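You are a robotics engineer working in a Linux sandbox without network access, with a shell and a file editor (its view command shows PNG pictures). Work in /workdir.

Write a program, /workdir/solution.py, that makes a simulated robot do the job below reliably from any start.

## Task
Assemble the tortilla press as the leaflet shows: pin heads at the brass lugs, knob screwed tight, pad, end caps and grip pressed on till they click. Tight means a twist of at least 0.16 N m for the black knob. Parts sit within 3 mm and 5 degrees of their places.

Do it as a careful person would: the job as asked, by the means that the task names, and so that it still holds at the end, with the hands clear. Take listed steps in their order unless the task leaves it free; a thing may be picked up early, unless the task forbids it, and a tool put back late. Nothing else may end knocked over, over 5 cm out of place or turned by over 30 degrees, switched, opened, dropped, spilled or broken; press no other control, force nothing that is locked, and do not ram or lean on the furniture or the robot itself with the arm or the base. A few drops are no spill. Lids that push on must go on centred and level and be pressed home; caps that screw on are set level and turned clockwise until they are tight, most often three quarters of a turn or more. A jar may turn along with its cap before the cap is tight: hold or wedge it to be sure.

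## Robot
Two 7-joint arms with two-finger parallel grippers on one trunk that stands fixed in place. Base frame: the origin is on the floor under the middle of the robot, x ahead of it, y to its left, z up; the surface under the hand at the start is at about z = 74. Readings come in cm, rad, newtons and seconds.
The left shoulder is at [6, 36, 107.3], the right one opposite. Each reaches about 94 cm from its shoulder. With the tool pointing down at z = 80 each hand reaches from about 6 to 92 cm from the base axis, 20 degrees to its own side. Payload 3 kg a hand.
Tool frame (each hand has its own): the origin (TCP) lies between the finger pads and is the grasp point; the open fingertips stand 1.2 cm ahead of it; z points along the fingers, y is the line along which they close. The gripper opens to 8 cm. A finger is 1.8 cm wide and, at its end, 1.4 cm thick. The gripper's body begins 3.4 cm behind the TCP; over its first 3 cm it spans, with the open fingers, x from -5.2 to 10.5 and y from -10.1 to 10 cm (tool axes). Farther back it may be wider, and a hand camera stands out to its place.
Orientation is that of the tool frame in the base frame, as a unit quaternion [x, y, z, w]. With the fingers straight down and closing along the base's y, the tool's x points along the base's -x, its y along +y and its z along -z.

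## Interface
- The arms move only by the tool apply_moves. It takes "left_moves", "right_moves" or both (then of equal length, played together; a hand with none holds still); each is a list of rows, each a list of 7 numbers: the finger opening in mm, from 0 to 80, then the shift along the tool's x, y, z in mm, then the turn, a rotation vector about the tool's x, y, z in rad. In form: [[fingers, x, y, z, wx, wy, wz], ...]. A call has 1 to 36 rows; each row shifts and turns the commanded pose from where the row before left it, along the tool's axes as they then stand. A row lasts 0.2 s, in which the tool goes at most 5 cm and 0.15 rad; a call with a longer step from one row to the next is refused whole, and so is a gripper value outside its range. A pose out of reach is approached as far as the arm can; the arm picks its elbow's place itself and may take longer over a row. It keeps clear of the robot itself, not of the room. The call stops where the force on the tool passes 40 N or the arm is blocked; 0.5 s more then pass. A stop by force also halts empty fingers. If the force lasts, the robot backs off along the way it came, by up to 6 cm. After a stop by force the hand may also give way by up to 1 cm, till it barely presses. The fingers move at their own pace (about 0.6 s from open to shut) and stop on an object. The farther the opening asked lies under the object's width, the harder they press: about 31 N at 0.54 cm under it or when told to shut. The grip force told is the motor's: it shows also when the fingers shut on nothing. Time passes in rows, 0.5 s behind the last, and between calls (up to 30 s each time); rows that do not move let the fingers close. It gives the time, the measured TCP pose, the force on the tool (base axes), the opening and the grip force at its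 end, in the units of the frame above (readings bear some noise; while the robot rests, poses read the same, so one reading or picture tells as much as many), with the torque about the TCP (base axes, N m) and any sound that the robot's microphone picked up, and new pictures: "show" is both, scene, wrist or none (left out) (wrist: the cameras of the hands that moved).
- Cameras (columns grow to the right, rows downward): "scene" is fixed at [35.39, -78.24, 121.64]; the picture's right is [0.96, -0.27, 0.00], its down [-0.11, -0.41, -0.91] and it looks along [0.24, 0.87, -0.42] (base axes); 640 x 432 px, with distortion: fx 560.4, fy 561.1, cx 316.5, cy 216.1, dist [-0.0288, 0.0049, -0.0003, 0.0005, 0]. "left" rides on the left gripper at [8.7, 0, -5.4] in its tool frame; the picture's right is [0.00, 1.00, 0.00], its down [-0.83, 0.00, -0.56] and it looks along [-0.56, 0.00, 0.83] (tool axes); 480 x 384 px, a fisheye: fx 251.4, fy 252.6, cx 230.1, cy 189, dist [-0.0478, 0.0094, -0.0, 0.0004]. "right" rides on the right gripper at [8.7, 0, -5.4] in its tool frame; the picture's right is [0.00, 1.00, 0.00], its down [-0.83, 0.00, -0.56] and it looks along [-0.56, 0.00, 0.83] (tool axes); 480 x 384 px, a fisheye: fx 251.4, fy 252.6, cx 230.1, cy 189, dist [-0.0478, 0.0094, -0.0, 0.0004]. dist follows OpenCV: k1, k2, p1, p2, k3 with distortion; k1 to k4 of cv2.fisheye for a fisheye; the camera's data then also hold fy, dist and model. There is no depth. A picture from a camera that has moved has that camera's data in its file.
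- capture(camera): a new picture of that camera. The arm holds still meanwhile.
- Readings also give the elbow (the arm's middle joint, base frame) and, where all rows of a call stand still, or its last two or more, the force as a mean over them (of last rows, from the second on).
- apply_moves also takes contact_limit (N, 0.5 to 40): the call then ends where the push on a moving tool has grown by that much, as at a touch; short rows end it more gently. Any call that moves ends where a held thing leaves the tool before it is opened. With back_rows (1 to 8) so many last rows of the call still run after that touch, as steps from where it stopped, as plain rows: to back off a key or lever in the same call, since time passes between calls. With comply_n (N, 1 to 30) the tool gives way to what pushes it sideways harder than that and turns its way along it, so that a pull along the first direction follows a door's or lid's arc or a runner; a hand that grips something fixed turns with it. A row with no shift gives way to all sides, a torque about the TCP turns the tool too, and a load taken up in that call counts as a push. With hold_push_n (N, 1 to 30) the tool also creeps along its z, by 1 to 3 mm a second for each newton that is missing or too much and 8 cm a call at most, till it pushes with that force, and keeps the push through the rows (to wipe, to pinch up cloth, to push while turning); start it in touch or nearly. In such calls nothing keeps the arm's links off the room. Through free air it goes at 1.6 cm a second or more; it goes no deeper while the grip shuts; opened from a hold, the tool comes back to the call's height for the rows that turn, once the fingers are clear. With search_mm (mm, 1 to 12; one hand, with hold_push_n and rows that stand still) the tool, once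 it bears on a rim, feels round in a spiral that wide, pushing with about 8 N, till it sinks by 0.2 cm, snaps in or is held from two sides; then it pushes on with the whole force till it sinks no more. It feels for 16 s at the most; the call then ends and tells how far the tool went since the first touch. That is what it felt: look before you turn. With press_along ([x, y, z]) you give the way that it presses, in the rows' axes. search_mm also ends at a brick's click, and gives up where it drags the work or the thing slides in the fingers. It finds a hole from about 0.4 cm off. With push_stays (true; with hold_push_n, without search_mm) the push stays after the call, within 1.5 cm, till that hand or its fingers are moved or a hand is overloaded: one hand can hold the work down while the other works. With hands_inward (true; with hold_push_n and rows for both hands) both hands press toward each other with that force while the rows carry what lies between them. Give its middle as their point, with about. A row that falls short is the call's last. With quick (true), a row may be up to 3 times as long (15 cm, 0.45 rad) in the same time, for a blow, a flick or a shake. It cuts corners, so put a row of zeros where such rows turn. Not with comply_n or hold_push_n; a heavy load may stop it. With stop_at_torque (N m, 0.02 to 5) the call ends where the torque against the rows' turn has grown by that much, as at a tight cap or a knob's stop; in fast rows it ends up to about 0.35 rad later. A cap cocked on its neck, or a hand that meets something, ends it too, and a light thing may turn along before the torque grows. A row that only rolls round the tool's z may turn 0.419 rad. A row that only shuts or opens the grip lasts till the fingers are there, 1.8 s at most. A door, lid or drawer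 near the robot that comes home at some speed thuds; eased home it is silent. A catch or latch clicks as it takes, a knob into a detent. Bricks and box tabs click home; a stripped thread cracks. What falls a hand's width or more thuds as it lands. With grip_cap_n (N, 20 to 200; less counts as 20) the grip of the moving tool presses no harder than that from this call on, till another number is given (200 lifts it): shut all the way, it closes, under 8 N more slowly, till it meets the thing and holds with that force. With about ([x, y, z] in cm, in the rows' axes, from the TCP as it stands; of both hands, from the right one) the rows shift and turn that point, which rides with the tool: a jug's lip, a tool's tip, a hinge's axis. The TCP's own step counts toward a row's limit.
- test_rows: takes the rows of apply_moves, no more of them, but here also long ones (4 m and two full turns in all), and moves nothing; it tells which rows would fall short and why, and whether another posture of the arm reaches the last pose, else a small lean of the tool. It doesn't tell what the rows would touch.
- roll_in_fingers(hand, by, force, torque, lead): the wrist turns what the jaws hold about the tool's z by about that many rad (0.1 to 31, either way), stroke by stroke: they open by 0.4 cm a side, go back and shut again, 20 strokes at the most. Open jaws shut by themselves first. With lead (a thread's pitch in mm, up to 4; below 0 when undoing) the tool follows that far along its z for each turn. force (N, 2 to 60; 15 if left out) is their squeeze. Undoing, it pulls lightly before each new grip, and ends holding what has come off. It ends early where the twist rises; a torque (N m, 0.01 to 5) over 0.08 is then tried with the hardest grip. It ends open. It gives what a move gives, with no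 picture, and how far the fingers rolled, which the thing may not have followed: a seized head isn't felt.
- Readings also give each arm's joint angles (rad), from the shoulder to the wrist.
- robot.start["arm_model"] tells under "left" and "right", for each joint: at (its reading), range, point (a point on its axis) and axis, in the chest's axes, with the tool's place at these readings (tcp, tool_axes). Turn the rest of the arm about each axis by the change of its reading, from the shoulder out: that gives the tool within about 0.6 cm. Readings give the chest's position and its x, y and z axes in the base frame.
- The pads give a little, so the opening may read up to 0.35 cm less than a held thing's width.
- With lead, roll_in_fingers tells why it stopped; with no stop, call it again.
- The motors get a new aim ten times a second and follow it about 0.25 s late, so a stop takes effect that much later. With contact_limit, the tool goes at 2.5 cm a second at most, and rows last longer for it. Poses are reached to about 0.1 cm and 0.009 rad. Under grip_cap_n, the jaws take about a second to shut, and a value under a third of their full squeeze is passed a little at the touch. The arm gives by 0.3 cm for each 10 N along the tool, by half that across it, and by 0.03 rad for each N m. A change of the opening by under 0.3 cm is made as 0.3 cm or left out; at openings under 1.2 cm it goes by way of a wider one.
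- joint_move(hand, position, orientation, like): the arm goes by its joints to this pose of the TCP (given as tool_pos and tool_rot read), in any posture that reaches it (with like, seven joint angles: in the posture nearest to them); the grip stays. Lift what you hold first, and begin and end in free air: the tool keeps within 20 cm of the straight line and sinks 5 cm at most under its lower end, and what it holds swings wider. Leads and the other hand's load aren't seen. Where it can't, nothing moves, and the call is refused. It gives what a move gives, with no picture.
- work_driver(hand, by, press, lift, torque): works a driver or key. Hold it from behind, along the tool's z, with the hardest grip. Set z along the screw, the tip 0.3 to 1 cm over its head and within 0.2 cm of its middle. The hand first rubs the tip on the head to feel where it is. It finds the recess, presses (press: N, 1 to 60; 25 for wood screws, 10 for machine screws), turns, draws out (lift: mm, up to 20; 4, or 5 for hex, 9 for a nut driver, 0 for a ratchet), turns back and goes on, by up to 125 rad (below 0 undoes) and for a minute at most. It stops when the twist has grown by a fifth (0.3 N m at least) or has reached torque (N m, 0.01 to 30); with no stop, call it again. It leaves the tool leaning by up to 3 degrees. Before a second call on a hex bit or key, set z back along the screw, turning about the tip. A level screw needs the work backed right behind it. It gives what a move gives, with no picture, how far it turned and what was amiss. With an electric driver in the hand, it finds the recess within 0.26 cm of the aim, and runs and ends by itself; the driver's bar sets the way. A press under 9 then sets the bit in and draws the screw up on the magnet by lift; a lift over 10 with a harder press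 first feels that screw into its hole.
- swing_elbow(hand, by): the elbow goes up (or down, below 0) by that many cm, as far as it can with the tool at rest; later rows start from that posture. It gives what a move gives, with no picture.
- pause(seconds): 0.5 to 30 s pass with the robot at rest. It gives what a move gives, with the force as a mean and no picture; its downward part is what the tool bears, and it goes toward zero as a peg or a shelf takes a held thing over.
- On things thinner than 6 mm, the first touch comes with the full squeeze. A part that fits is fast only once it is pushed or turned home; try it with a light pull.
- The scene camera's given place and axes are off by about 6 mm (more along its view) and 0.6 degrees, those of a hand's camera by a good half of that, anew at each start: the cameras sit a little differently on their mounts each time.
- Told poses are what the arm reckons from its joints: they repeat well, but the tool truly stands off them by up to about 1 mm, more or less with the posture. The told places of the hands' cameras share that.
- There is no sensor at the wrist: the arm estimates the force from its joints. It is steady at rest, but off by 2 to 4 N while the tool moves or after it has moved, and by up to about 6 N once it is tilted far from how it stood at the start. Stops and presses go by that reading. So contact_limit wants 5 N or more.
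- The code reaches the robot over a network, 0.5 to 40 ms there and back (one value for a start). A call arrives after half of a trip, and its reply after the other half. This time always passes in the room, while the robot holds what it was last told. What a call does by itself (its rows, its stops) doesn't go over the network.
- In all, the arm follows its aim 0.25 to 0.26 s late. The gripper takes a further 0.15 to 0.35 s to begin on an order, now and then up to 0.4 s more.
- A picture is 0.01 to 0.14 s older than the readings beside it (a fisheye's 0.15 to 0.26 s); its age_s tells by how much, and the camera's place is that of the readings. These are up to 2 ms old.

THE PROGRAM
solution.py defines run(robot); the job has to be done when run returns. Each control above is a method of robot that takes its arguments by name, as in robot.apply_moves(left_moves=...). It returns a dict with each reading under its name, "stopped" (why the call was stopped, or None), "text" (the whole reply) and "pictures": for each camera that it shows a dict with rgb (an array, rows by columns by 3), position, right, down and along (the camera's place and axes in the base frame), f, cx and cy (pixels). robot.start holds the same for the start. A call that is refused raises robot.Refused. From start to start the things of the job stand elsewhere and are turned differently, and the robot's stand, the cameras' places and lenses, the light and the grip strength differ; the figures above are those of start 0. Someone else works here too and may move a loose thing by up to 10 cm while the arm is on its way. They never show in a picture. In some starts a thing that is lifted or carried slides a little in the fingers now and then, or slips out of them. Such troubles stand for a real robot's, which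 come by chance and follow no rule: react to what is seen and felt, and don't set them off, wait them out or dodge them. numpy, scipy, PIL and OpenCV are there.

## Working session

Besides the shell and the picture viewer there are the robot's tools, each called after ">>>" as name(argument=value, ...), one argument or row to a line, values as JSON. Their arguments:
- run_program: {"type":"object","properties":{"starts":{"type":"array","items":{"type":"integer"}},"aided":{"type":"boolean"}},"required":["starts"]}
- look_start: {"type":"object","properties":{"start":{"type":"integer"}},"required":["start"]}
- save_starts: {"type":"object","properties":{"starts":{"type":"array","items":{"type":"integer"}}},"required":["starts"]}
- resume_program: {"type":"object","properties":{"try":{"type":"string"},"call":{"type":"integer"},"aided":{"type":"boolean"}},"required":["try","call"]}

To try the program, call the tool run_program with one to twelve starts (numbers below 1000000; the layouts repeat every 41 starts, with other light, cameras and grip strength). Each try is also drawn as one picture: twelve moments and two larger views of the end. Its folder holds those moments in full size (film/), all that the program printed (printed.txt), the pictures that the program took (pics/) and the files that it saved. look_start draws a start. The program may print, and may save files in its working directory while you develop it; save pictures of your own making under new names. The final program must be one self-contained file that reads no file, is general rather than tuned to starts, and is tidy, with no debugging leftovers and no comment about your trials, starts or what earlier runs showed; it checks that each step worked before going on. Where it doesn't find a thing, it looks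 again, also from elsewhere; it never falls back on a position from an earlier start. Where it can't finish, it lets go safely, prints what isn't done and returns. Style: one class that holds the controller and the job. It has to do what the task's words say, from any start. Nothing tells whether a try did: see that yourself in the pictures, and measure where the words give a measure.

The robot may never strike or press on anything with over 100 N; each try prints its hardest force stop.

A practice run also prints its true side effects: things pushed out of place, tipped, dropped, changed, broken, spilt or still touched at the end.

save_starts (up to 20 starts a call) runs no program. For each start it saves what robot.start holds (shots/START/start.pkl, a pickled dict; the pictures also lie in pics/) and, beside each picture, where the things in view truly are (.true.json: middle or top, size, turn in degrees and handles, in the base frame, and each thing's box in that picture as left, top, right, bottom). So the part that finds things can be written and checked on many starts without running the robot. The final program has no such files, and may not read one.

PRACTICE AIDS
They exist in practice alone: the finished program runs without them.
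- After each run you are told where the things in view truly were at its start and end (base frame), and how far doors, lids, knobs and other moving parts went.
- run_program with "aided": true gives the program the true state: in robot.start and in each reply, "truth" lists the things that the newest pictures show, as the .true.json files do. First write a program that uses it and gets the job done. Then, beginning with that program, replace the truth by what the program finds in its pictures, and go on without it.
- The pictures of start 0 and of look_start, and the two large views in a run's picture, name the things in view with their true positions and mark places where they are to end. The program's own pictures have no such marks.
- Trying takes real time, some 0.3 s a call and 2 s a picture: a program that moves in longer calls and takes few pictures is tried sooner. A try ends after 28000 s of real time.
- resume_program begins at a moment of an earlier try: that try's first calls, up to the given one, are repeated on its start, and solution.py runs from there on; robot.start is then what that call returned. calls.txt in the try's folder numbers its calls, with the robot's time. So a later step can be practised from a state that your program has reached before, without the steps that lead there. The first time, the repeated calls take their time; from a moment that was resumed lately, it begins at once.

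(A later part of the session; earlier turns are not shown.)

View /workdir/m0.png

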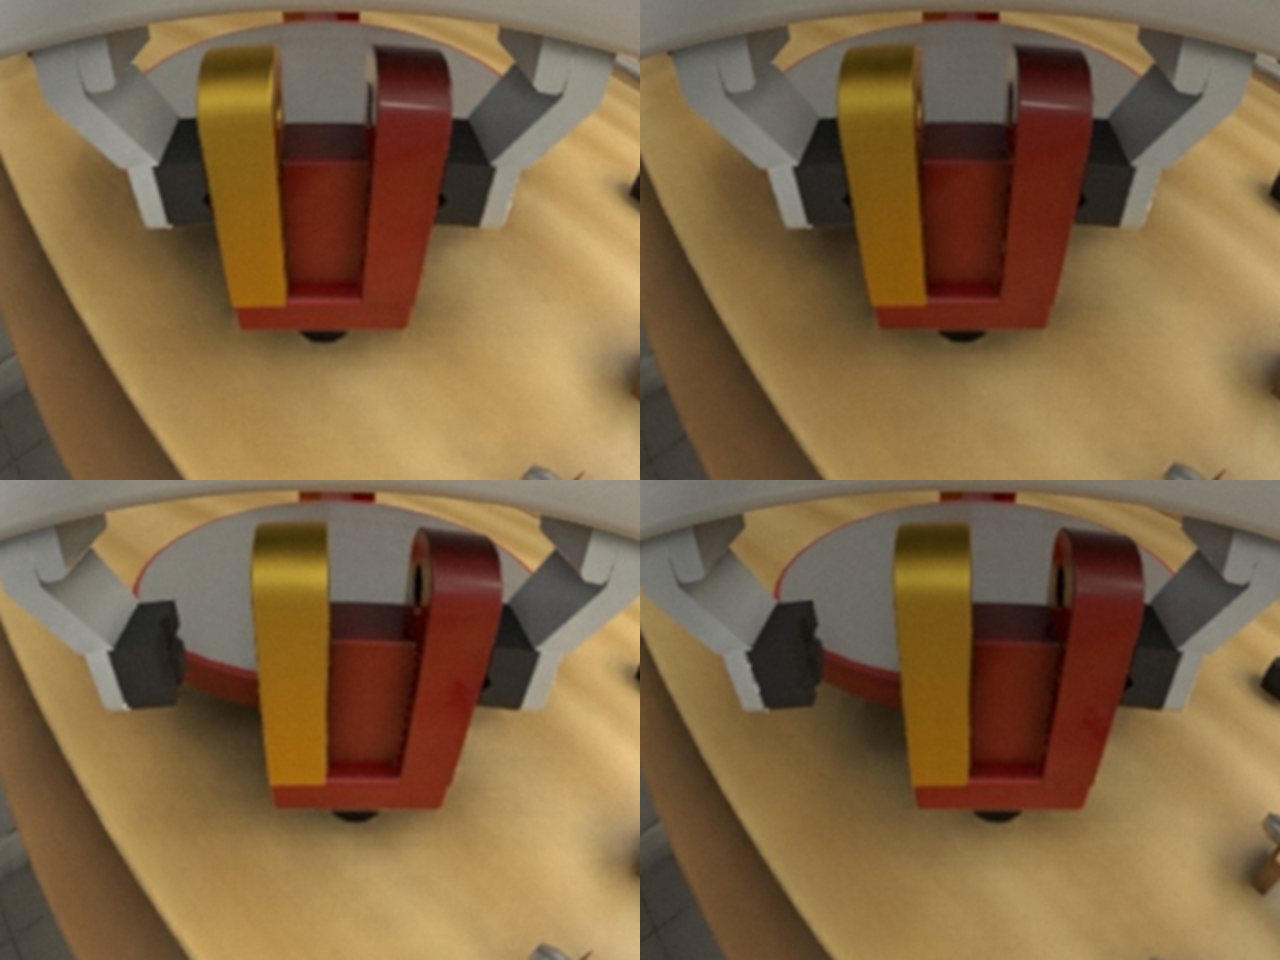

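```bash
cd /workdir; ./lg 026_3 1 300 210 | grep -v "^ *find" | head -90
```

```text
> survey @0
> place_base @16
 track press v006 share 0.73 err [ 0.08 -0. 0. ] dyaw -0.0 tilt 0
 .22 r cl9 at [52.93 -6.46 77.79] F [-0.1, 0.7, 1.0] op 5.7
 fingers r 0.0 4.3
 .24 r cl25 at [ 47.81 -11.99 78.54] F [1.1, -0.8, -4.2] op 4.3
 .25 r cl20 at [ 47.78 -12.05 78.14] F [-2.2, -4.3, 10.0] op 4.3
 fingers r 6.3 6.3
 .27 r cl7 at [ 47.8 -12.02 81.32] F [0.7, 1.4, 0.9] op 6.3
 > locate press @27
> do_step 0 lid @33
 > locate lid @33
 > pick left lid @44
 track lid v011 share 0.68 err [-0.02 0.08 0. ] dyaw -0.2 tilt 0
 .50 l cl9 at [65.12 13.83 77.73] F [0.2, 0.9, 1.7] op 3.1
 fingers l 0.0 1.59
 > line_up lid @52
 hold v012 share 0.66 [ 0.02 -0.01 0.02 -0.22 -0.47 0.2 ] err [-0.07 0. 0.03] dyaw -0.0 tilt 0
 press v012 share 0.58 at [58.67 -8.97] 15.1 err [-0.03 0.13 0. ] dyaw 0.1 tilt 0
 .58 l cl9 at [58.11 -9.12 83.62] F [1.4, 0.6, -4.2] op 1.59
 hold v013 share 0.65 [ 0.03 -0.01 0.02 -0.27 -0.56 0.19] err [-0.02 0.01 0.02] dyaw -0.0 tilt 0
 press ['v012', 'v013'] share 0.69 at [58.7 -9.03] 14.9 err [-0. 0.07 0. ] dyaw -0.1 tilt 0
 > lower lid @63
 .65 l cl7 at [58.16 -9.16 80.15] F [-0.3, 1.2, -4.7] op 1.59 TOUCH row 19
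 short_by 0.03
 fingers l 2.5 2.49
 .67 l cl7 at [58.14 -9.17 83.6 ] F [0.7, 0.2, -0.3] op 2.49
 > inspect lid @67
 measure lid ['v014', 'v015'] share 0.63 misfit [ 0.06 -0.03 -0.11 0.08 0.16 0.32] err [ 0.03 0.03 -0.1 ] dyaw 0.5 tilt 0
 press ['v014', 'v015'] share 0.68 at [58.72 -9.05] 15.2 err [0.02 0.05 0. ] dyaw 0.2 tilt 0
 measure lid ['v014', 'v015'] share 0.63 misfit [ 0.06 -0.03 -0.12 0.1 0.08 0.32] err [ 0.03 0.03 -0.12] dyaw 0.5 tilt 0
> do_step 1 pin @78
 > locate pin @78
 > pick right pin @86
 track pin v018 share 0.56 err [ 0.03 -0.01 -0. ] dyaw 180.0 tilt 90
 .91 r cl9 at [ 49.32 -31.05 77.47] F [0.3, 1.5, 2.6] op 3.18
 fingers r 0.0 1.66
 > line_up pin @93
 hold v019 share 0.56 [ 0.02 0. 0.01 -0.02 0.79 -0.14] err [ 0.06 -0.04 0.06] dyaw 179.3 tilt 90
 measure lid v019 share 0.69 misfit [ 0.06 -0. -0.09 0.01 -0.06 0.03] err [ 0.02 0.03 -0.09] dyaw 0.4 tilt 0
 press v019 share 0.74 at [58.73 -9.07] 15.4 err [0.03 0.03 0. ] dyaw 0.4 tilt 0
 .99 r cl9 at [ 51.46 -21.53 79.63] F [1.1, 1.4, 0.1] op 1.66
 hold v020 share 0.54 [ 0.02 0.01 0. -0.04 0.44 -0.3 ] err [ 0.07 -0. 0.05] dyaw 177.6 tilt 90
 measure lid ['v019', 'v020'] share 0.66 misfit [ 0.06 -0. -0.08 -0.09 -0.17 -0.02] err [ 0.01 0.03 -0.08] dyaw 0.4 tilt 0
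 press ['v019', 'v020'] share 0.73 at [58.73 -9.08] 15.4 err [0.03 0.02 0. ] dyaw 0.4 tilt 0
 > slide_in pin @105
 .106 r cl6 at [ 50.81 -19.37 79.58] F [0.0, 1.1, 0.6] op 1.66
 .107 r cl6 at [ 50.42 -17.99 79.63] F [1.4, -0.5, 0.0] op 1.66
 .108 r cl6 at [ 50.02 -16.44 79.59] F [-0.4, 0.4, 0.1] op 1.66
 .109 r cl6 at [ 49.55 -14.89 79.61] F [0.0, -4.9, 2.2] op 1.66
 short_by 0.12
 fingers r 2.6 2.52
 .111 r cl7 at [ 49.5 -14.61 83.21] F [1.0, 1.6, -0.3] op 2.56
 > inspect pin @111
 measure lid ['v021', 'v022'] share 0.64 misfit [ 0.11 0.16 -0.13 0.07 -0.05 0.24] err [-0.01 0. -0.13] dyaw -0.3 tilt 0
 press ['v021', 'v022'] share 0.64 at [58.9 -8.97] 15.5 err [0.1 0.03 0. ] dyaw 0.5 tilt 0
 measure pin ['v021', 'v022'] share 0.46 misfit [-0.12 -0.02 -0.01 -0. -0.02 -0.16] err [ 0.07 -0.05 0.14] dyaw -179.7 tilt 90
 > set_right lid @117
 measure lid v023 share 0.72 misfit [ 0.07 0.14 -0.05 -0.15 -0.2 0.14] err [-0.08 -0.08 -0.06] dyaw -0.4 tilt 0
 press v023 share 0.75 at [58.86 -9.02] 15.4 err [ 0.06 -0.02 0. ] dyaw 0.4 tilt 0
 measure lid v023 share 0.72 misfit [ 0.07 0.14 -0.04 -0.23 -0.14 0.14] err [-0.08 -0.07 -0.04] dyaw -0.4 tilt 0
 .124 r cl9 at [62.77 -7.91 80.55] F [0.2, 1.4, 1.0] op 4.0
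 fingers r 0.0 1.57
 .126 r cl9 at [62.77 -7.92 80.56] F [-1.2, 1.1, 4.6] op 1.57
 fingers r 2.5 2.48
 .128 r cl7 at [62.74 -7.94 83.99] F [0.1, 1.9, -0.1] op 2.48
 > inspect lid @128
 measure lid ['v024', 'v025'] share 0.64 misfit [ 0.12 -0.09 -0.09 0.09 0.18 -0.46] err [ 0.04 -0.03 -0.09] dyaw -0.1 tilt 0
 press ['v024', 'v025'] share 0.67 at [58.86 -8.98] 15.4 err [0.06 0.02 0. ] dyaw 0.4 tilt 0
 measure lid ['v024', 'v025'] share 0.64 misfit [ 0.12 -0.09 -0.1 0.12 0.13 -0.48] err [ 0.04 -0.03 -0.1 ] dyaw -0.1 tilt 0
 > set_right lid @136
 measure lid v026 share 0.72 misfit [ 0.06 -0.09 -0.04 -0.06 -0. -0.42] err [-0.04 -0.04 -0.04] dyaw -0.0 tilt 0
 press v026 share 0.75 at [58.84 -8.99] 15.4 err [0.04 0.01 0. ] dyaw 0.4 tilt 0
 measure lid v026 share 0.73 misfit [ 0.07 -0.09 -0.03 -0.12 0.04 -0.41] err [-0.04 -0.04 -0.03] dyaw -0.0 tilt 0
 .142 r cl9 at [62.73 -7.86 80.47] F [0.3, 1.0, 1.1] op 4.0
 fingers r 0.0 1.59
 .144 r cl9 at [62.69 -7.9 80.47] F [1.6, 3.6, 0.6] op 1.59
 fingers r 2.5 2.49
 .146 r cl7 at [62.68 -7.92 83.97] F [0.3, 1.2, -0.3] op 2.49
 > inspect lid @146
 measure lid ['v027', 'v028'] share 0.63 misfit [ 0.03 -0. -0.11 0.09 0.22 0.05] err [ 0.06 0.05 -0.1 ] dyaw 0.4 tilt 0
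 press ['v027', 'v028'] share 0.65 at [58.89 -8.95] 15.3 err [0.09 0.05 0. ] dyaw 0.3 tilt 0
 measure lid ['v027', 'v028'] share 0.64 misfit [ 0.03 -0. -0.12 0.1 0.18 0.07] err [ 0.06 0.05 -0.12] dyaw 0.4 tilt 0
> do_step 2 cap @154
 > locate cap @154
 > pick right cap @162
 track cap v031 share 0.75 err [ 0.02 0.01 -0. ] dyaw 89.9 tilt 90
 .166 r cl9 at [ 64.63 -21.28 76.75] F [0.5, 1.5, 1.1] op 3.23
 fingers r 0.0 1.74
 > line_up cap @168
```

```bash
cd /workdir; ./lg 026_38 1 300 210 | grep -v "^ *find" | awk '/do_step 1/{p=1} p' | head -75
```

```text
> do_step 1 pin @79
 > locate pin @79
 > pick right pin @87
 track pin v018 share 0.53 err [-0.02 -0.06 -0. ] dyaw 179.8 tilt 90
 .93 r cl9 at [ 51.05 -31. 77.45] F [-0.6, -1.0, -0.7] op 3.19
 fingers r 0.0 1.68
 > line_up pin @95
 hold v019 share 0.51 [ 0.03 -0. 0.04 0. -0.28 -0.01] err [ 0.11 -0.05 0.02] dyaw -179.5 tilt 90
 measure lid v019 share 0.59 misfit [ 0.1 -0. -0.12 -0.16 0.08 -0.33] err [ 0.01 -0.02 -0.12] dyaw -0.5 tilt 0
 press v019 share 0.67 at [57.42 1.07] 44.8 err [ 0.02 -0.03 0. ] dyaw -0.2 tilt 0
 .101 r cl9 at [ 57.17 -13.37 79.66] F [-0.3, -1.2, -0.2] op 1.68
 hold v020 share 0.56 [ 0.03 0. 0.02 -0.01 -0.22 -0.07] err [ 0.07 -0.08 0.08] dyaw -178.9 tilt 90
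 measure lid ['v019', 'v020'] share 0.57 misfit [ 0.08 -0.01 -0.11 -0.31 -0.05 -0.41] err [-0. -0.03 -0.11] dyaw -0.6 tilt 0
 press ['v019', 'v020'] share 0.67 at [57.43 1.08] 44.9 err [ 0.03 -0.02 0. ] dyaw -0.1 tilt 0
 > slide_in pin @103
 .104 r cl6 at [ 55.59 -11.75 79.63] F [-0.3, -1.4, -1.0] op 1.68
 .105 r cl6 at [ 54.57 -10.79 79.62] F [0.6, -0.9, -0.8] op 1.68
 .106 r cl6 at [53.45 -9.65 79.64] F [-0.1, -1.4, -2.4] op 1.68
 .107 r cl6 at [52.26 -8.47 79.6 ] F [2.1, -5.1, 0.9] op 1.68
 short_by 0.09
 fingers r 2.6 2.49
 .109 r cl7 at [52.14 -8.36 79.82] F [-2.0, -0.7, 4.3] op 2.56 TOUCH row 2
 fingers r 3.4 3.48
 .112 r cl7 at [52.29 -8.53 82.72] F [0.0, 0.4, -1.3] op 3.48
 > inspect pin @112
 measure lid ['v021', 'v022'] share 0.55 misfit [ 0.13 0.13 -0.13 -0.21 -0.04 0.38] err [ 0.06 -0.03 -0.13] dyaw 0.3 tilt 0
 press ['v021', 'v022'] share 0.57 at [57.43 1.16] 44.9 err [ 0.03 -0.04 0. ] dyaw -0.1 tilt 0
 measure pin ['v021', 'v022'] share 0.46 misfit [-0.12 -0.01 -0.02 -0. -0.03 -0. ] err [ 0.01 -0.11 0.13] dyaw 179.9 tilt 90
 > set_right lid @118
 measure lid v023 share 0.63 misfit [ 0.21 0.15 -0.11 -0.2 -0.09 0.39] err [ 0.04 -0.07 -0.11] dyaw 0.3 tilt 0
 press v023 share 0.70 at [57.37 1.05] 44.9 err [-0.03 -0.15 0. ] dyaw -0.1 tilt 0
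 measure lid v023 share 0.63 misfit [ 0.21 0.15 -0.11 -0.19 -0.07 0.38] err [ 0.05 -0.07 -0.11] dyaw 0.3 tilt 0
 .124 r cl9 at [60.34 3.99 80.52] F [0.0, 0.5, 1.0] op 3.98
 fingers r 0.0 1.59
 .126 r cl9 at [60.24 3.9 80.55] F [1.5, 2.8, 1.1] op 1.59
 fingers r 2.5 2.49
 .128 r cl7 at [60.19 3.87 84.07] F [0.2, 0.7, -0.1] op 2.49
 > inspect lid @128
 measure lid ['v024', 'v025'] share 0.55 misfit [-0.08 -0.03 -0.13 -0. 0.27 -0.04] err [ 0.06 -0.06 -0.12] dyaw -0.1 tilt 0
 press ['v024', 'v025'] share 0.57 at [57.47 1.18] 44.9 err [ 0.07 -0.02 0. ] dyaw -0.1 tilt 0
 measure lid ['v024', 'v025'] share 0.55 misfit [-0.09 -0.02 -0.16 0. 0.29 -0.01] err [ 0.05 -0.06 -0.15] dyaw -0.1 tilt 0
> do_step 2 cap @136
 > locate cap @136
 > pick right cap @144
 track cap v028 share 0.68 err [ 0.06 -0.1 -0. ] dyaw 91.3 tilt 90
 .152 r cl9 at [ 59.96 -21.31 76.71] F [-1.6, 1.0, 2.0] op 3.25
 fingers r 0.0 1.76
 > line_up cap @154
 hold v029 share 0.68 [ 0.01 0.01 -0.09 0.01 1.8 0.05] err [ 0.02 -0.05 0.02] dyaw 161.2 tilt 90
 measure lid v029 share 0.59 misfit [-0.03 -0.03 -0.1 -0.21 0.01 -0.07] err [ 0.08 -0.06 -0.1 ] dyaw -0.1 tilt 0
 press v029 share 0.65 at [57.46 1.15] 45.0 err [ 0.06 -0.05 0. ] dyaw 0.0 tilt 0
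 .160 r cl9 at [45.95 -1.95 79.58] F [-0.5, -0.2, 0.2] op 1.76
 hold v030 share 0.64 [ 0.01 0.01 -0.08 0. 2.16 0.08] err [ 0.07 -0.09 0.03] dyaw -117.1 tilt 89
 measure lid ['v029', 'v030'] share 0.55 misfit [-0.06 -0.06 -0.03 -0.26 -0.05 -0.41] err [ 0.04 -0.07 -0.03] dyaw -0.6 tilt 0
 press ['v029', 'v030'] share 0.59 at [57.43 1.18] 44.8 err [ 0.03 -0.02 0. ] dyaw -0.2 tilt 0
 > slide_in cap @162
 .163 r cl6 at [47.47 -3.57 79.63] F [-0.9, 0.1, 1.2] op 1.76
 short_by -0.03
 fingers r 2.7 2.61
 .165 r cl7 at [47.59 -3.56 83.12] F [0.8, 0.3, 0.0] op 2.66
 > inspect cap @165
 measure lid ['v031', 'v032'] share 0.54 misfit [ 0.07 -0.35 -0.13 -0.22 0.1 -1.97] err [-0. -0.04 -0.13] dyaw -0.0 tilt 0
 press ['v031', 'v032'] share 0.56 at [57.51 1.19] 45.0 err [ 0.11 -0.01 0. ] dyaw -0.0 tilt 0
 measure cap ['v031', 'v032'] share 0.07 misfit [0. 0. 0. 0. 0. 0.] err [ 1.68 -2.09 2.98] dyaw 95.0 tilt 90
 !! SETBACK the cap isn't on its seat
> recover @171
 > locate press @171
> do_step 2 cap @182
 > locate cap @182
 > move_aside cap @199
 !! SETBACK no hand can take the cap where it lies
> recover @199
 > locate press @199
> do_step 2 cap @210
 > locate cap @210
```

```bash
cd /workdir; ./lg 026_3 1 400 210 | grep -v "^ *find" | sed -n 90,112p; echo =====; ./lg 026_1 1 900 200 | grep -v "^ *find" | grep -v "measure lid\|^ *press \|hold v\|fingers" | awk '/do_step 1/{p=1} p' | head -170
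```

```text
 > line_up cap @168
 hold v032 share 0.77 [-0.06 0. -0.08 0.03 1.47 0. ] err [-0.04 -0.01 0.06] dyaw 140.6 tilt 90
 measure lid v032 share 0.68 misfit [ 0.06 -0.02 -0.07 0.03 -0.04 -0.12] err [ 0.07 0.03 -0.07] dyaw 0.4 tilt 0
 press v032 share 0.73 at [58.88 -8.96] 15.5 err [0.08 0.04 0. ] dyaw 0.5 tilt 0
 .174 r cl9 at [47.3 -6.05 79.63] F [0.6, 0.9, 1.3] op 1.74
 hold v033 share 0.71 [-0.06 0. -0.09 0.04 1.95 0.01] err [ 0.03 -0.06 0.08] dyaw -93.5 tilt 89
 measure lid ['v032', 'v033'] share 0.64 misfit [ 0.05 -0.05 -0.04 -0.01 -0.25 -0.64] err [ 0.03 0.05 -0.04] dyaw -0.4 tilt 0
 press ['v032', 'v033'] share 0.66 at [58.84 -8.94] 15.2 err [0.04 0.06 0. ] dyaw 0.2 tilt 0
 > slide_in cap @176
 .177 r cl6 at [47.89 -8.24 79.63] F [0.6, 2.8, 2.7] op 1.74
 short_by -0.05
 fingers r 2.6 2.61
 .179 r cl7 at [47.9 -8.32 83.11] F [0.1, 0.8, 0.1] op 2.64
 > inspect cap @179
 measure lid ['v034', 'v035'] share 0.62 misfit [ 0.04 -0.34 -0.15 0.12 0.05 -2.14] err [ 0.08 -0.06 -0.14] dyaw 0.2 tilt 0
 press ['v034', 'v035'] share 0.62 at [58.92 -8.99] 15.4 err [0.12 0.01 0. ] dyaw 0.4 tilt 0
 measure cap ['v034', 'v035'] share 0.07 misfit [0. 0. 0. 0. 0. 0.] err [ 1.07 -4.28 2.98] dyaw -155.6 tilt 90
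 !! SETBACK the cap isn't on its seat
> recover @185
 > locate press @185
> do_step 2 cap @193
 > locate cap @193
 > move_aside cap @209
=====
> do_step 1 pin @94
 > locate pin @94
 > pick right pin @105
 track pin v021 share 0.52 err [-0.04 0.02 0. ] dyaw -179.7 tilt 90
 .111 r cl9 at [ 59.63 -16.85 77.36] F [0.9, -2.0, -0.6] op 3.16
 > line_up pin @113
 .119 r cl9 at [64.48 -1.03 79.64] F [-0.1, -0.1, -0.7] op 1.68
 > slide_in pin @121
 .122 r cl6 at [62.24 -1.22 79.62] F [1.5, -1.6, 0.3] op 1.68
 .123 r cl6 at [60.78 -1.3 79.55] F [-0.5, -1.2, -1.2] op 1.65
 .124 r cl6 at [59.29 -1.35 79.52] F [0.3, -1.2, 0.0] op 1.68
 .125 r cl6 at [57.53 -1.45 79.51] F [0.5, -0.4, -1.8] op 1.68 TOUCH row 16
 short_by 0.06
 .127 r cl7 at [57.6 -1.32 83.07] F [0.7, 0.0, 0.2] op 2.58
 > inspect pin @127
 measure pin ['v024', 'v025'] share 0.44 misfit [-0.13 -0.01 -0.01 -0. -0.04 0. ] err [-0.08 -0.1 0.14] dyaw 179.6 tilt 90
 > set_right lid @138
 .148 r cl9 at [53.74 13.13 80.45] F [0.1, -1.6, 1.2] op 3.97
 .150 r cl9 at [53.76 12.91 80.52] F [1.3, 0.0, -3.8] op 1.59
 .152 r cl7 at [53.79 12.9 84. ] F [-0.3, -1.3, -2.3] op 2.49
 > inspect lid @152
> do_step 2 cap @163
 > locate cap @163
 > pick right cap @174
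 track cap v031 share 0.73 err [0.03 0.07 0. ] dyaw 88.6 tilt 90
 .180 r cl9 at [69.15 -7.61 76.71] F [0.2, -2.5, 0.6] op 3.19
 > line_up cap @182
 .188 r cl9 at [48.51 -1.72 79.64] F [-0.6, -0.8, 0.7] op 1.77
 home_in r [ 0.04 -0.02 -0.02 -0.48 -0.43 0.28]
 > slide_in cap @191
 .192 r cl6 at [50.89 -1.67 79.65] F [-1.7, -2.1, -0.5] op 1.77
 short_by -0.13
 .194 r cl7 at [50.81 -1.59 83.15] F [-1.2, -1.3, -2.5] op 2.67
 > inspect cap @194
 measure cap ['v034', 'v035'] share 0.57 misfit [ 0.16 0.06 -0.02 -0.02 0.01 -0.01] err [ 0.07 -0.08 0.06] dyaw -8.5 tilt 90
 > click_cap cap @205
 measure pin v036 share 0.51 misfit [-0.13 -0.03 -0.02 -0.01 -0.07 0.05] err [-0.01 -0.11 0.13] dyaw -179.5 tilt 90
 measure cap v036 share 0.76 misfit [ 0.16 0.08 -0.03 0.01 0.04 -0.03] err [ 0.03 -0. 0.05] dyaw -8.6 tilt 90
 .211 l cl6 at [53.92 -1.46 79.55] F [-0.2, -1.4, 2.2] op 8.0
 .212 l apply {} at [53.99 -1.46 79.57] F [2.5, -2.9, 1.0] op 7.31 heard: snap
 .214 l cl7 at [53.89 -1.38 82.97] F [1.0, 0.8, 1.6] op 8.0
 > inspect cap @214
 measure cap ['v037', 'v038'] share 0.65 misfit [ 0.43 0.06 -0.02 0.04 0.04 -0.04] err [0.05 0.02 0.06] dyaw 19.2 tilt 90
 > set_right lid @222
 .231 r cl9 at [53.76 13.07 80.48] F [0.7, 0.5, 0.7] op 3.97
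 .233 r cl9 at [53.8 13.03 80.5 ] F [-0.5, 1.5, -0.2] op 1.59
 .235 r cl7 at [53.79 13.02 84.03] F [1.8, -0.1, -1.4] op 2.49
 > inspect lid @235
> do_step 3 pad @246
 > locate pad @246
 > pick left pad @254
 track pad v044 share 0.76 err [-0.03 -0.04 0. ] dyaw -0.0 tilt 0
 .261 l cl9 at [57.32 27.93 77.15] F [0.9, -0.1, 0.8] op 3.71
 > line_up pad @263
 .269 l cl9 at [53.99 8.44 83.7 ] F [0.5, -0.8, 1.8] op 2.23
 > push_on pad @272
 .273 l apply {'hold_push_n': 28, 'search_mm': 3} at [53.98 8.61 81.07] F [-0.5, -1.2, 0.1] op 2.23 the left tool went since the first touch: [0.0, 0.16, -0.12] heard: snap stopped in row 3 (left hand
 .275 l cl7 at [54.03 8.66 84.57] F [1.2, -0.3, -0.7] op 3.13
 > inspect pad @275
 measure pad ['v047', 'v048'] share 0.76 misfit [-0.01 0. 0.1 -0.21 -0.06 0.31] err [ 0.02 -0.02 0.02] dyaw 179.4 tilt 0
 > set_right lid @283
 home_in r [ 0. 0.04 0.08 -0.32 -0.17 0.07]
 .296 r cl9 at [53.77 13.13 80.47] F [0.3, -0.5, 0.0] op 4.0
 .298 r cl9 at [53.73 13.04 80.49] F [-1.2, 0.3, 1.0] op 1.59
 .300 r cl7 at [53.7 12.94 84.01] F [1.4, -1.7, -2.2] op 2.49
 > inspect lid @300
> do_step 4 knob @311
 > locate knob @311
 > tip_over knob @319
 > move_aside knob @319
 > pick left knob @319
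 track knob v054 share 0.57 err [ 0.18 -0.04 -0.03] dyaw 91.0 tilt 90
 .325 l cl9 at [45.45 44.65 75.71] F [1.1, -1.0, 1.8] op 4.61
 > put_down @327
 .332 l cl6 at [56.71 40.89 77.13] F [-0.5, 0.6, 1.4] op 3.04 TOUCH row 17
 .334 l cl7 at [56.67 40.94 80.6 ] F [1.1, -0.3, 1.9] op 3.94
 > locate knob @334
 > tip_over knob @342
 > pick left knob @342
 .345 l apply {} at [51.87 38.46 88.09] F [1.3, -0.1, 1.9] op 4.55 left hand out of reach, approached as far as the arm can: row 1 (row 1: joint 6 at its end (1 is at the shoulder); short by 1.6 cm an
 !! SETBACK the left arm was held up
> recover @345
 > locate press @345
> do_step 4 knob @359
 > locate knob @359
 > tip_over knob @367
 > pick left knob @367
 .370 l apply {} at [51.98 38.51 88.23] F [2.1, -0.4, 0.9] op 4.55 left hand out of reach, approached as far as the arm can: row 1 (row 1: joint 6 at its end (1 is at the shoulder); short by 1.7 cm an
 !! SETBACK the left arm was held up
> recover @370
 > locate press @370
> do_step 4 knob @378
 > locate knob @378
 > tip_over knob @386
 > pick left knob @386
 track knob v068 share 0.55 err [ 0.05 -0.03 -0.03] dyaw 90.1 tilt 90
 home_in l [-0.05 -0.05 0.06 0.32 -0.02 0.07]
 .396 l cl9 at [56.65 40.81 77.12] F [1.9, 1.2, 2.4] op 4.55
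 > put_down @398
 .403 l cl6 at [56.62 40.8 77.4 ] F [0.6, -0.9, 1.8] op 3.1 TOUCH row 17
 .405 l cl7 at [56.66 40.85 80.92] F [0.9, -0.4, 3.0] op 4.0
 > locate knob @405
 > pick left knob @413
 track knob v072 share 0.73 err [ 0.01 -0.04 -0.01] dyaw 135.3 tilt 0
 .421 l cl9 at [57.37 41.4 77.45] F [-0.7, 0.7, 1.7] op 4.7
 > line_up knob @423
 .429 l cl9 at [59.14 3.36 83.07] F [-0.7, 0.4, 2.3] op 3.1
 > push_on knob @431
 .432 l apply {'hold_push_n': 8, 'search_mm': 3} at [58.96 3.57 81.22] F [0.2, -0.9, 1.8] op 3.1 the left tool went since the first touch: [-0.18, 0.24, 0.0] stopped in row 3 (left hand): it sank and 
 short_by -0.04
 .434 l cl7 at [58.96 3.6 84.71] F [0.8, 0.5, 2.1] op 4.0
 > inspect knob @434
 measure knob ['v075', 'v076'] share 0.66 misfit [ 0.01 0.02 -0.01 -0.21 0.21 -0. ] err [-0.05 -0.03 -0.03] dyaw -133.7 tilt 0
 > screw_knob knob @442
 measure knob v077 share 0.73 misfit [ 0.01 0.01 0.03 -0.25 0.2 -0.01] err [ 0.07 -0.14 0.03] dyaw -133.8 tilt 0
 .448 l cl9 at [59.04 3.46 81.24] F [1.4, 1.2, 2.1] op 4.7
 > inspect knob @459
 measure knob ['v078', 'v079'] share 0.60 misfit [ 0. 0.01 -0.44 -0.2 0.22 -0.01] err [ 0.02 -0.01 0.15] dyaw -135.0 tilt 0
 > set_right lid @467
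 home_in l [-0.07 0.02 -0.04 0.25 -0.06 -0.13]
 .477 l cl9 at [53.03 8.32 80.48] F [0.9, -0.4, 2.8] op 4.0
 .479 l cl9 at [53. 8.3 80.48] F [1.0, -0.5, 2.1] op 1.59
 .481 l cl7 at [52.96 8.32 84. ] F [0.2, 0.9, 0.7] op 2.49
 > inspect lid @481
> do_step 5 lever @492
 > locate lever @492
 > pick right lever @500
 track lever v085 share 0.70 err [-0.07 0.04 -0. ] dyaw -0.0 tilt 90
 .504 r cl9 at [ 68.75 -28.25 76.75] F [0.2, -0.8, -0.2] op 3.13
 > line_up lever @506
 .512 r cl9 at [53.09 7.51 85.72] F [1.6, 0.7, -0.4] op 1.57
 > lower lever @514
 .516 r cl7 at [53.18 7.49 82.49] F [1.9, -1.6, 0.0] op 1.57 TOUCH row 18
 short_by -0.10
 .518 r cl7 at [53.13 7.45 86.02] F [0.3, -0.8, -1.2] op 2.49
 > inspect lever @518
 measure lever ['v088', 'v089'] share 0.76 misfit [-0.01 -0.01 -0.03 0. -0.14 0.21] err [ 0.03 -0.05 -0.03] dyaw 0.5 tilt 90
 measure lever ['v088', 'v089'] share 0.76 misfit [-0.01 -0.01 -0.04 0. -0.18 0.22] err [ 0.04 -0.05 -0.04] dyaw 0.5 tilt 90
> do_step 6 pin @529
 > locate pin @529
 > pick right pin @540
 track pin v092 share 0.49 err [-0.01 0.02 -0. ] dyaw 179.8 tilt 90
 .546 r cl9 at [ 53.21 -16.63 77.35] F [0.7, 0.0, 2.4] op 3.16
 > line_up pin @548
 measure lever v093 share 0.71 misfit [-0.03 -0.01 -0.09 0.04 -0.29 0.13] err [-0.03 -0.03 -0.09] dyaw 0.7 tilt 90
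 .554 r cl9 at [61.58 16.62 82.33] F [-0.7, -1.7, -0.6] op 1.65
 measure lever ['v093', 'v094'] share 0.71 misfit [-0.01 0.01 -0.11 0.06 -0.35 0.08] err [-0.04 -0.04 -0.11] dyaw 0.6 tilt 90
 > slide_in pin @557
 .558 r cl6 at [59.54 16.16 82.28] F [1.6, -2.3, 0.4] op 1.65
 .559 r cl6 at [58.39 15.96 82.31] F [1.3, -3.3, -1.9] op 1.65 TOUCH row 11
 short_by 3.69
 !! SETBACK the pin didn't go in
> recover @560
 > locate press @561
> do_step 6 pin @569
 > line_up pin @569
 measure lever v097 share 0.72 misfit [-0.04 0.03 -0.13 0.1 -0.41 -0.06] err [-0.04 -0.06 -0.13] dyaw 0.5 tilt 90
 .575 r cl9 at [61.62 16.6 82.36] F [-0.7, -1.0, -0.1] op 1.65
 measure lever ['v097', 'v098'] share 0.69 misfit [-0.02 0.02 -0.13 0.13 -0.41 0.04] err [-0.05 -0.07 -0.13] dyaw 0.5 tilt 90
 home_in r [-0.03 0.03 0.05 0.41 -0.16 -0.25]
 > slide_in pin @577
 .578 r cl6 at [59.4 16.11 82.3 ] F [0.7, 0.0, -0.8] op 1.65
 .579 r cl6 at [58.01 15.84 82.28] F [1.6, -0.1, -2.4] op 1.68
 .580 r cl6 at [56.46 15.56 82.38] F [1.0, -0.4, -1.5] op 1.68
 .581 r cl6 at [54.91 15.29 82.31] F [0.5, -0.5, -1.0] op 1.68 TOUCH row 16
 short_by 0.14
 .583 r cl7 at [54.9 15.27 85.85] F [-0.1, 0.0, -1.1] op 2.58
 > inspect pin @583
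 measure lever ['v099', 'v100'] share 0.75 misfit [-0.05 -0.01 -0.07 0.11 -0.29 0.26] err [-0.05 0.01 -0.07] dyaw -0.3 tilt 90
 measure pin ['v099', 'v100'] share 0.56 misfit [-0.13 -0.02 0.01 -0. 0.03 -0.08] err [-0.04 -0.01 0.1 ] dyaw -179.6 tilt 90
```

```bash
cd /workdir; ./lg 026_1 1 900 230 | grep -v "^ *find" | grep -v "measure lid\|^ *press \|fingers" | awk '/do_step 7/{p=1} p' | head -90
```

```text
> do_step 7 cap @594
 > locate cap @594
 > pick right cap @605
 track cap v103 share 0.73 err [-0.02 0. 0. ] dyaw 87.4 tilt 90
 .611 r cl9 at [ 74.9 -13.43 76.83] F [-0.4, 0.1, 1.1] op 3.22
 > line_up cap @613
 hold v104 share 0.44 [ 0. -0.01 0.02 0.01 -0.4 -0.02] err [-0.09 -0.04 0.04] dyaw -163.3 tilt 90
 measure lever v104 share 0.72 misfit [-0.1 0.01 -0.1 0.15 -0.36 0.09] err [-0.05 -0. -0.1 ] dyaw -0.2 tilt 90
 .619 r cl9 at [45.9 13.61 82.51] F [0.3, -1.6, 0.1] op 1.77
 hold v105 share 0.50 [ 0.01 -0.01 0.03 0.06 -1.17 -0.04] err [-0.05 0.05 0.03] dyaw 91.7 tilt 90
 measure lever ['v104', 'v105'] share 0.75 misfit [-0.08 0.04 -0.16 0.26 -0.42 0. ] err [-0.07 -0.01 -0.16] dyaw -0.3 tilt 90
 > slide_in cap @621
 .622 r cl6 at [48.31 14.04 82.52] F [-1.3, -0.2, 0.9] op 1.77
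 short_by -0.19
 .624 r cl7 at [48.24 14.01 86.05] F [1.0, -2.4, -1.1] op 2.67
 > inspect cap @624
 measure lever ['v106', 'v107'] share 0.77 misfit [-0.08 -0. -0.07 0.27 -0.13 0.3 ] err [-0.02 -0. -0.07] dyaw 0.7 tilt 90
 measure cap ['v106', 'v107'] share 0.58 misfit [ 0.15 0.01 0. -0.04 -0. -0.04] err [-0. -0.09 0.03] dyaw 179.4 tilt 90
 > click_cap cap @635
 measure lever v108 share 0.88 misfit [-0.1 -0.04 -0.08 0.27 -0.16 0.55] err [ 0.07 0.03 -0.08] dyaw 1.0 tilt 90
 measure pin v108 share 0.59 misfit [-0.15 0.01 -0.01 0. -0.03 -0.14] err [0.06 0.04 0.09] dyaw -178.7 tilt 90
 measure cap v108 share 0.68 misfit [ 0.14 0.02 0.01 -0.04 0.01 -0.04] err [ 0.01 -0.04 0.04] dyaw 179.4 tilt 90
 .644 r cl6 at [51.44 14.73 82.38] F [0.5, -0.5, 1.1] op 7.95
 .645 r apply {} at [51.46 14.69 82.41] F [2.9, 0.6, -0.2] op 7.31 heard: snap
 .647 r cl7 at [51.4 14.61 85.78] F [-1.7, -1.8, -1.0] op 8.0
 > inspect cap @647
 measure lever ['v109', 'v110'] share 0.77 misfit [-0.09 -0. -0.05 0.26 -0.16 0.29] err [-0.02 -0.02 -0.05] dyaw 0.8 tilt 90
 measure cap ['v109', 'v110'] share 0.62 misfit [ 0.42 0.02 0.01 -0.04 0.01 -0.12] err [ 0.05 -0.04 0.04] dyaw -179.6 tilt 90
> do_step 8 grip @658
 > locate grip @658
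 > pick right grip @669
 track grip v113 share 0.77 err [ 0.03 -0.07 -0. ] dyaw -0.1 tilt 90
 .675 r cl9 at [ 73.26 -21.52 76.93] F [0.9, -1.7, 1.9] op 4.09
 > line_up grip @677
 hold v114 share 0.62 [-0.07 -0. -0.09 0.14 -0.2 -0.06] err [-0.05 0.05 -0.03] dyaw 0.1 tilt 90
 measure lever v114 share 0.66 misfit [-0.13 0.01 -0.05 0.25 -0.19 0.38] err [-0.09 -0.08 -0.05] dyaw 0.9 tilt 90
 .683 r cl9 at [ 56.72 -11.76 82.12] F [0.1, -0.1, 1.0] op 2.58
 hold v115 share 0.66 [-0.09 -0. -0.07 0.19 -0.73 -0.08] err [-0.01 0.15 -0.01] dyaw 0.1 tilt 90
 measure lever ['v114', 'v115'] share 0.66 misfit [-0.14 0.01 -0.06 0.25 -0.22 0.39] err [-0.1 -0.08 -0.06] dyaw 1.0 tilt 90
 > slide_in grip @686
 .687 r cl6 at [56.27 -9.55 82.08] F [0.0, -3.0, 0.1] op 2.58
 .688 r cl6 at [55.94 -8.18 82.1 ] F [-0.9, -1.1, 0.6] op 2.58
 .689 r cl6 at [55.72 -6.68 82.1 ] F [-0.5, -3.6, -1.4] op 2.58
 short_by -0.04
 > press_grip grip @689
 .693 l cl7 at [51.24 16.93 81.4 ] F [2.1, 0.9, 1.7] op 1.51
 .694 r cl30 at [55.71 -6.21 82.05] F [3.0, -22.3, 3.3] op 2.58
 short_by -1.04
 .697 r cl7 at [55.52 -5.71 85.6 ] F [-2.4, -3.0, -0.1] op 3.48
 > inspect grip @697
 measure lever ['v116', 'v117'] share 0.73 misfit [-0.07 -0.04 -0.04 0.2 -0.22 0.28] err [-0.02 -0.24 -0.04] dyaw 0.0 tilt 90
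 measure grip ['v116', 'v117'] share 0.61 misfit [ 0.13 0.01 0.01 0.05 -0.26 0.16] err [-0.03 0.07 0.03] dyaw 0.2 tilt 91
 !! SETBACK the grip isn't fast
> recover @708
 > locate press @708
> do_step 8 grip @719
 > inspect grip @719
 measure lever ['v120', 'v121'] share 0.76 misfit [-0.04 -0.05 -0.04 0.12 -0.26 0.29] err [-0.02 -0.14 -0.04] dyaw 0.0 tilt 90
 measure grip ['v120', 'v121'] share 0.60 misfit [ 0.08 0.03 0.02 0.09 -0.3 0.16] err [-0.03 0.11 0.03] dyaw 0.2 tilt 91
 !! SETBACK the grip isn't fast
> recover @730
 > locate press @730
> do_step 8 grip @741
 > inspect grip @741
 measure lever ['v124', 'v125'] share 0.80 misfit [-0.02 -0.06 -0.07 0.05 -0.36 0.43] err [-0.03 -0.12 -0.07] dyaw 0.1 tilt 90
 measure grip ['v124', 'v125'] share 0.61 misfit [ 0.04 0.03 0.04 0.07 -0.22 0.01] err [-0.02 0.1 -0.01] dyaw 0.2 tilt 91
 !! SETBACK the grip isn't fast
> recover @752
 > locate press @752
> do_step 8 grip @763
 > inspect grip @763
 measure lever ['v128', 'v129'] share 0.75 misfit [-0.01 -0.05 -0.06 -0.02 -0.33 0.36] err [-0.05 -0.14 -0.06] dyaw 0.1 tilt 90
 measure grip ['v128', 'v129'] share 0.61 misfit [ 0.04 0.04 0.03 0.06 -0.28 0.03] err [-0.06 0.08 0.01] dyaw 0.1 tilt 91
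 !! SETBACK the grip isn't fast
> recover @774
 > locate press @774
> do_step 8 grip @785
 > inspect grip @785
 measure lever ['v132', 'v133'] share 0.76 misfit [-0.01 -0.07 -0.04 -0.09 -0.32 0.41] err [-0.01 -0.13 -0.04] dyaw 0.1 tilt 90
 measure grip ['v132', 'v133'] share 0.62 misfit [ 0.05 0.04 0.04 0.13 -0.48 0.03] err [-0.02 0.09 0.03] dyaw 0.1 tilt 91
 !! SETBACK the grip isn't fast
> withdraw @796
calls 800 views 133 clock 1657.0 real 1693
```

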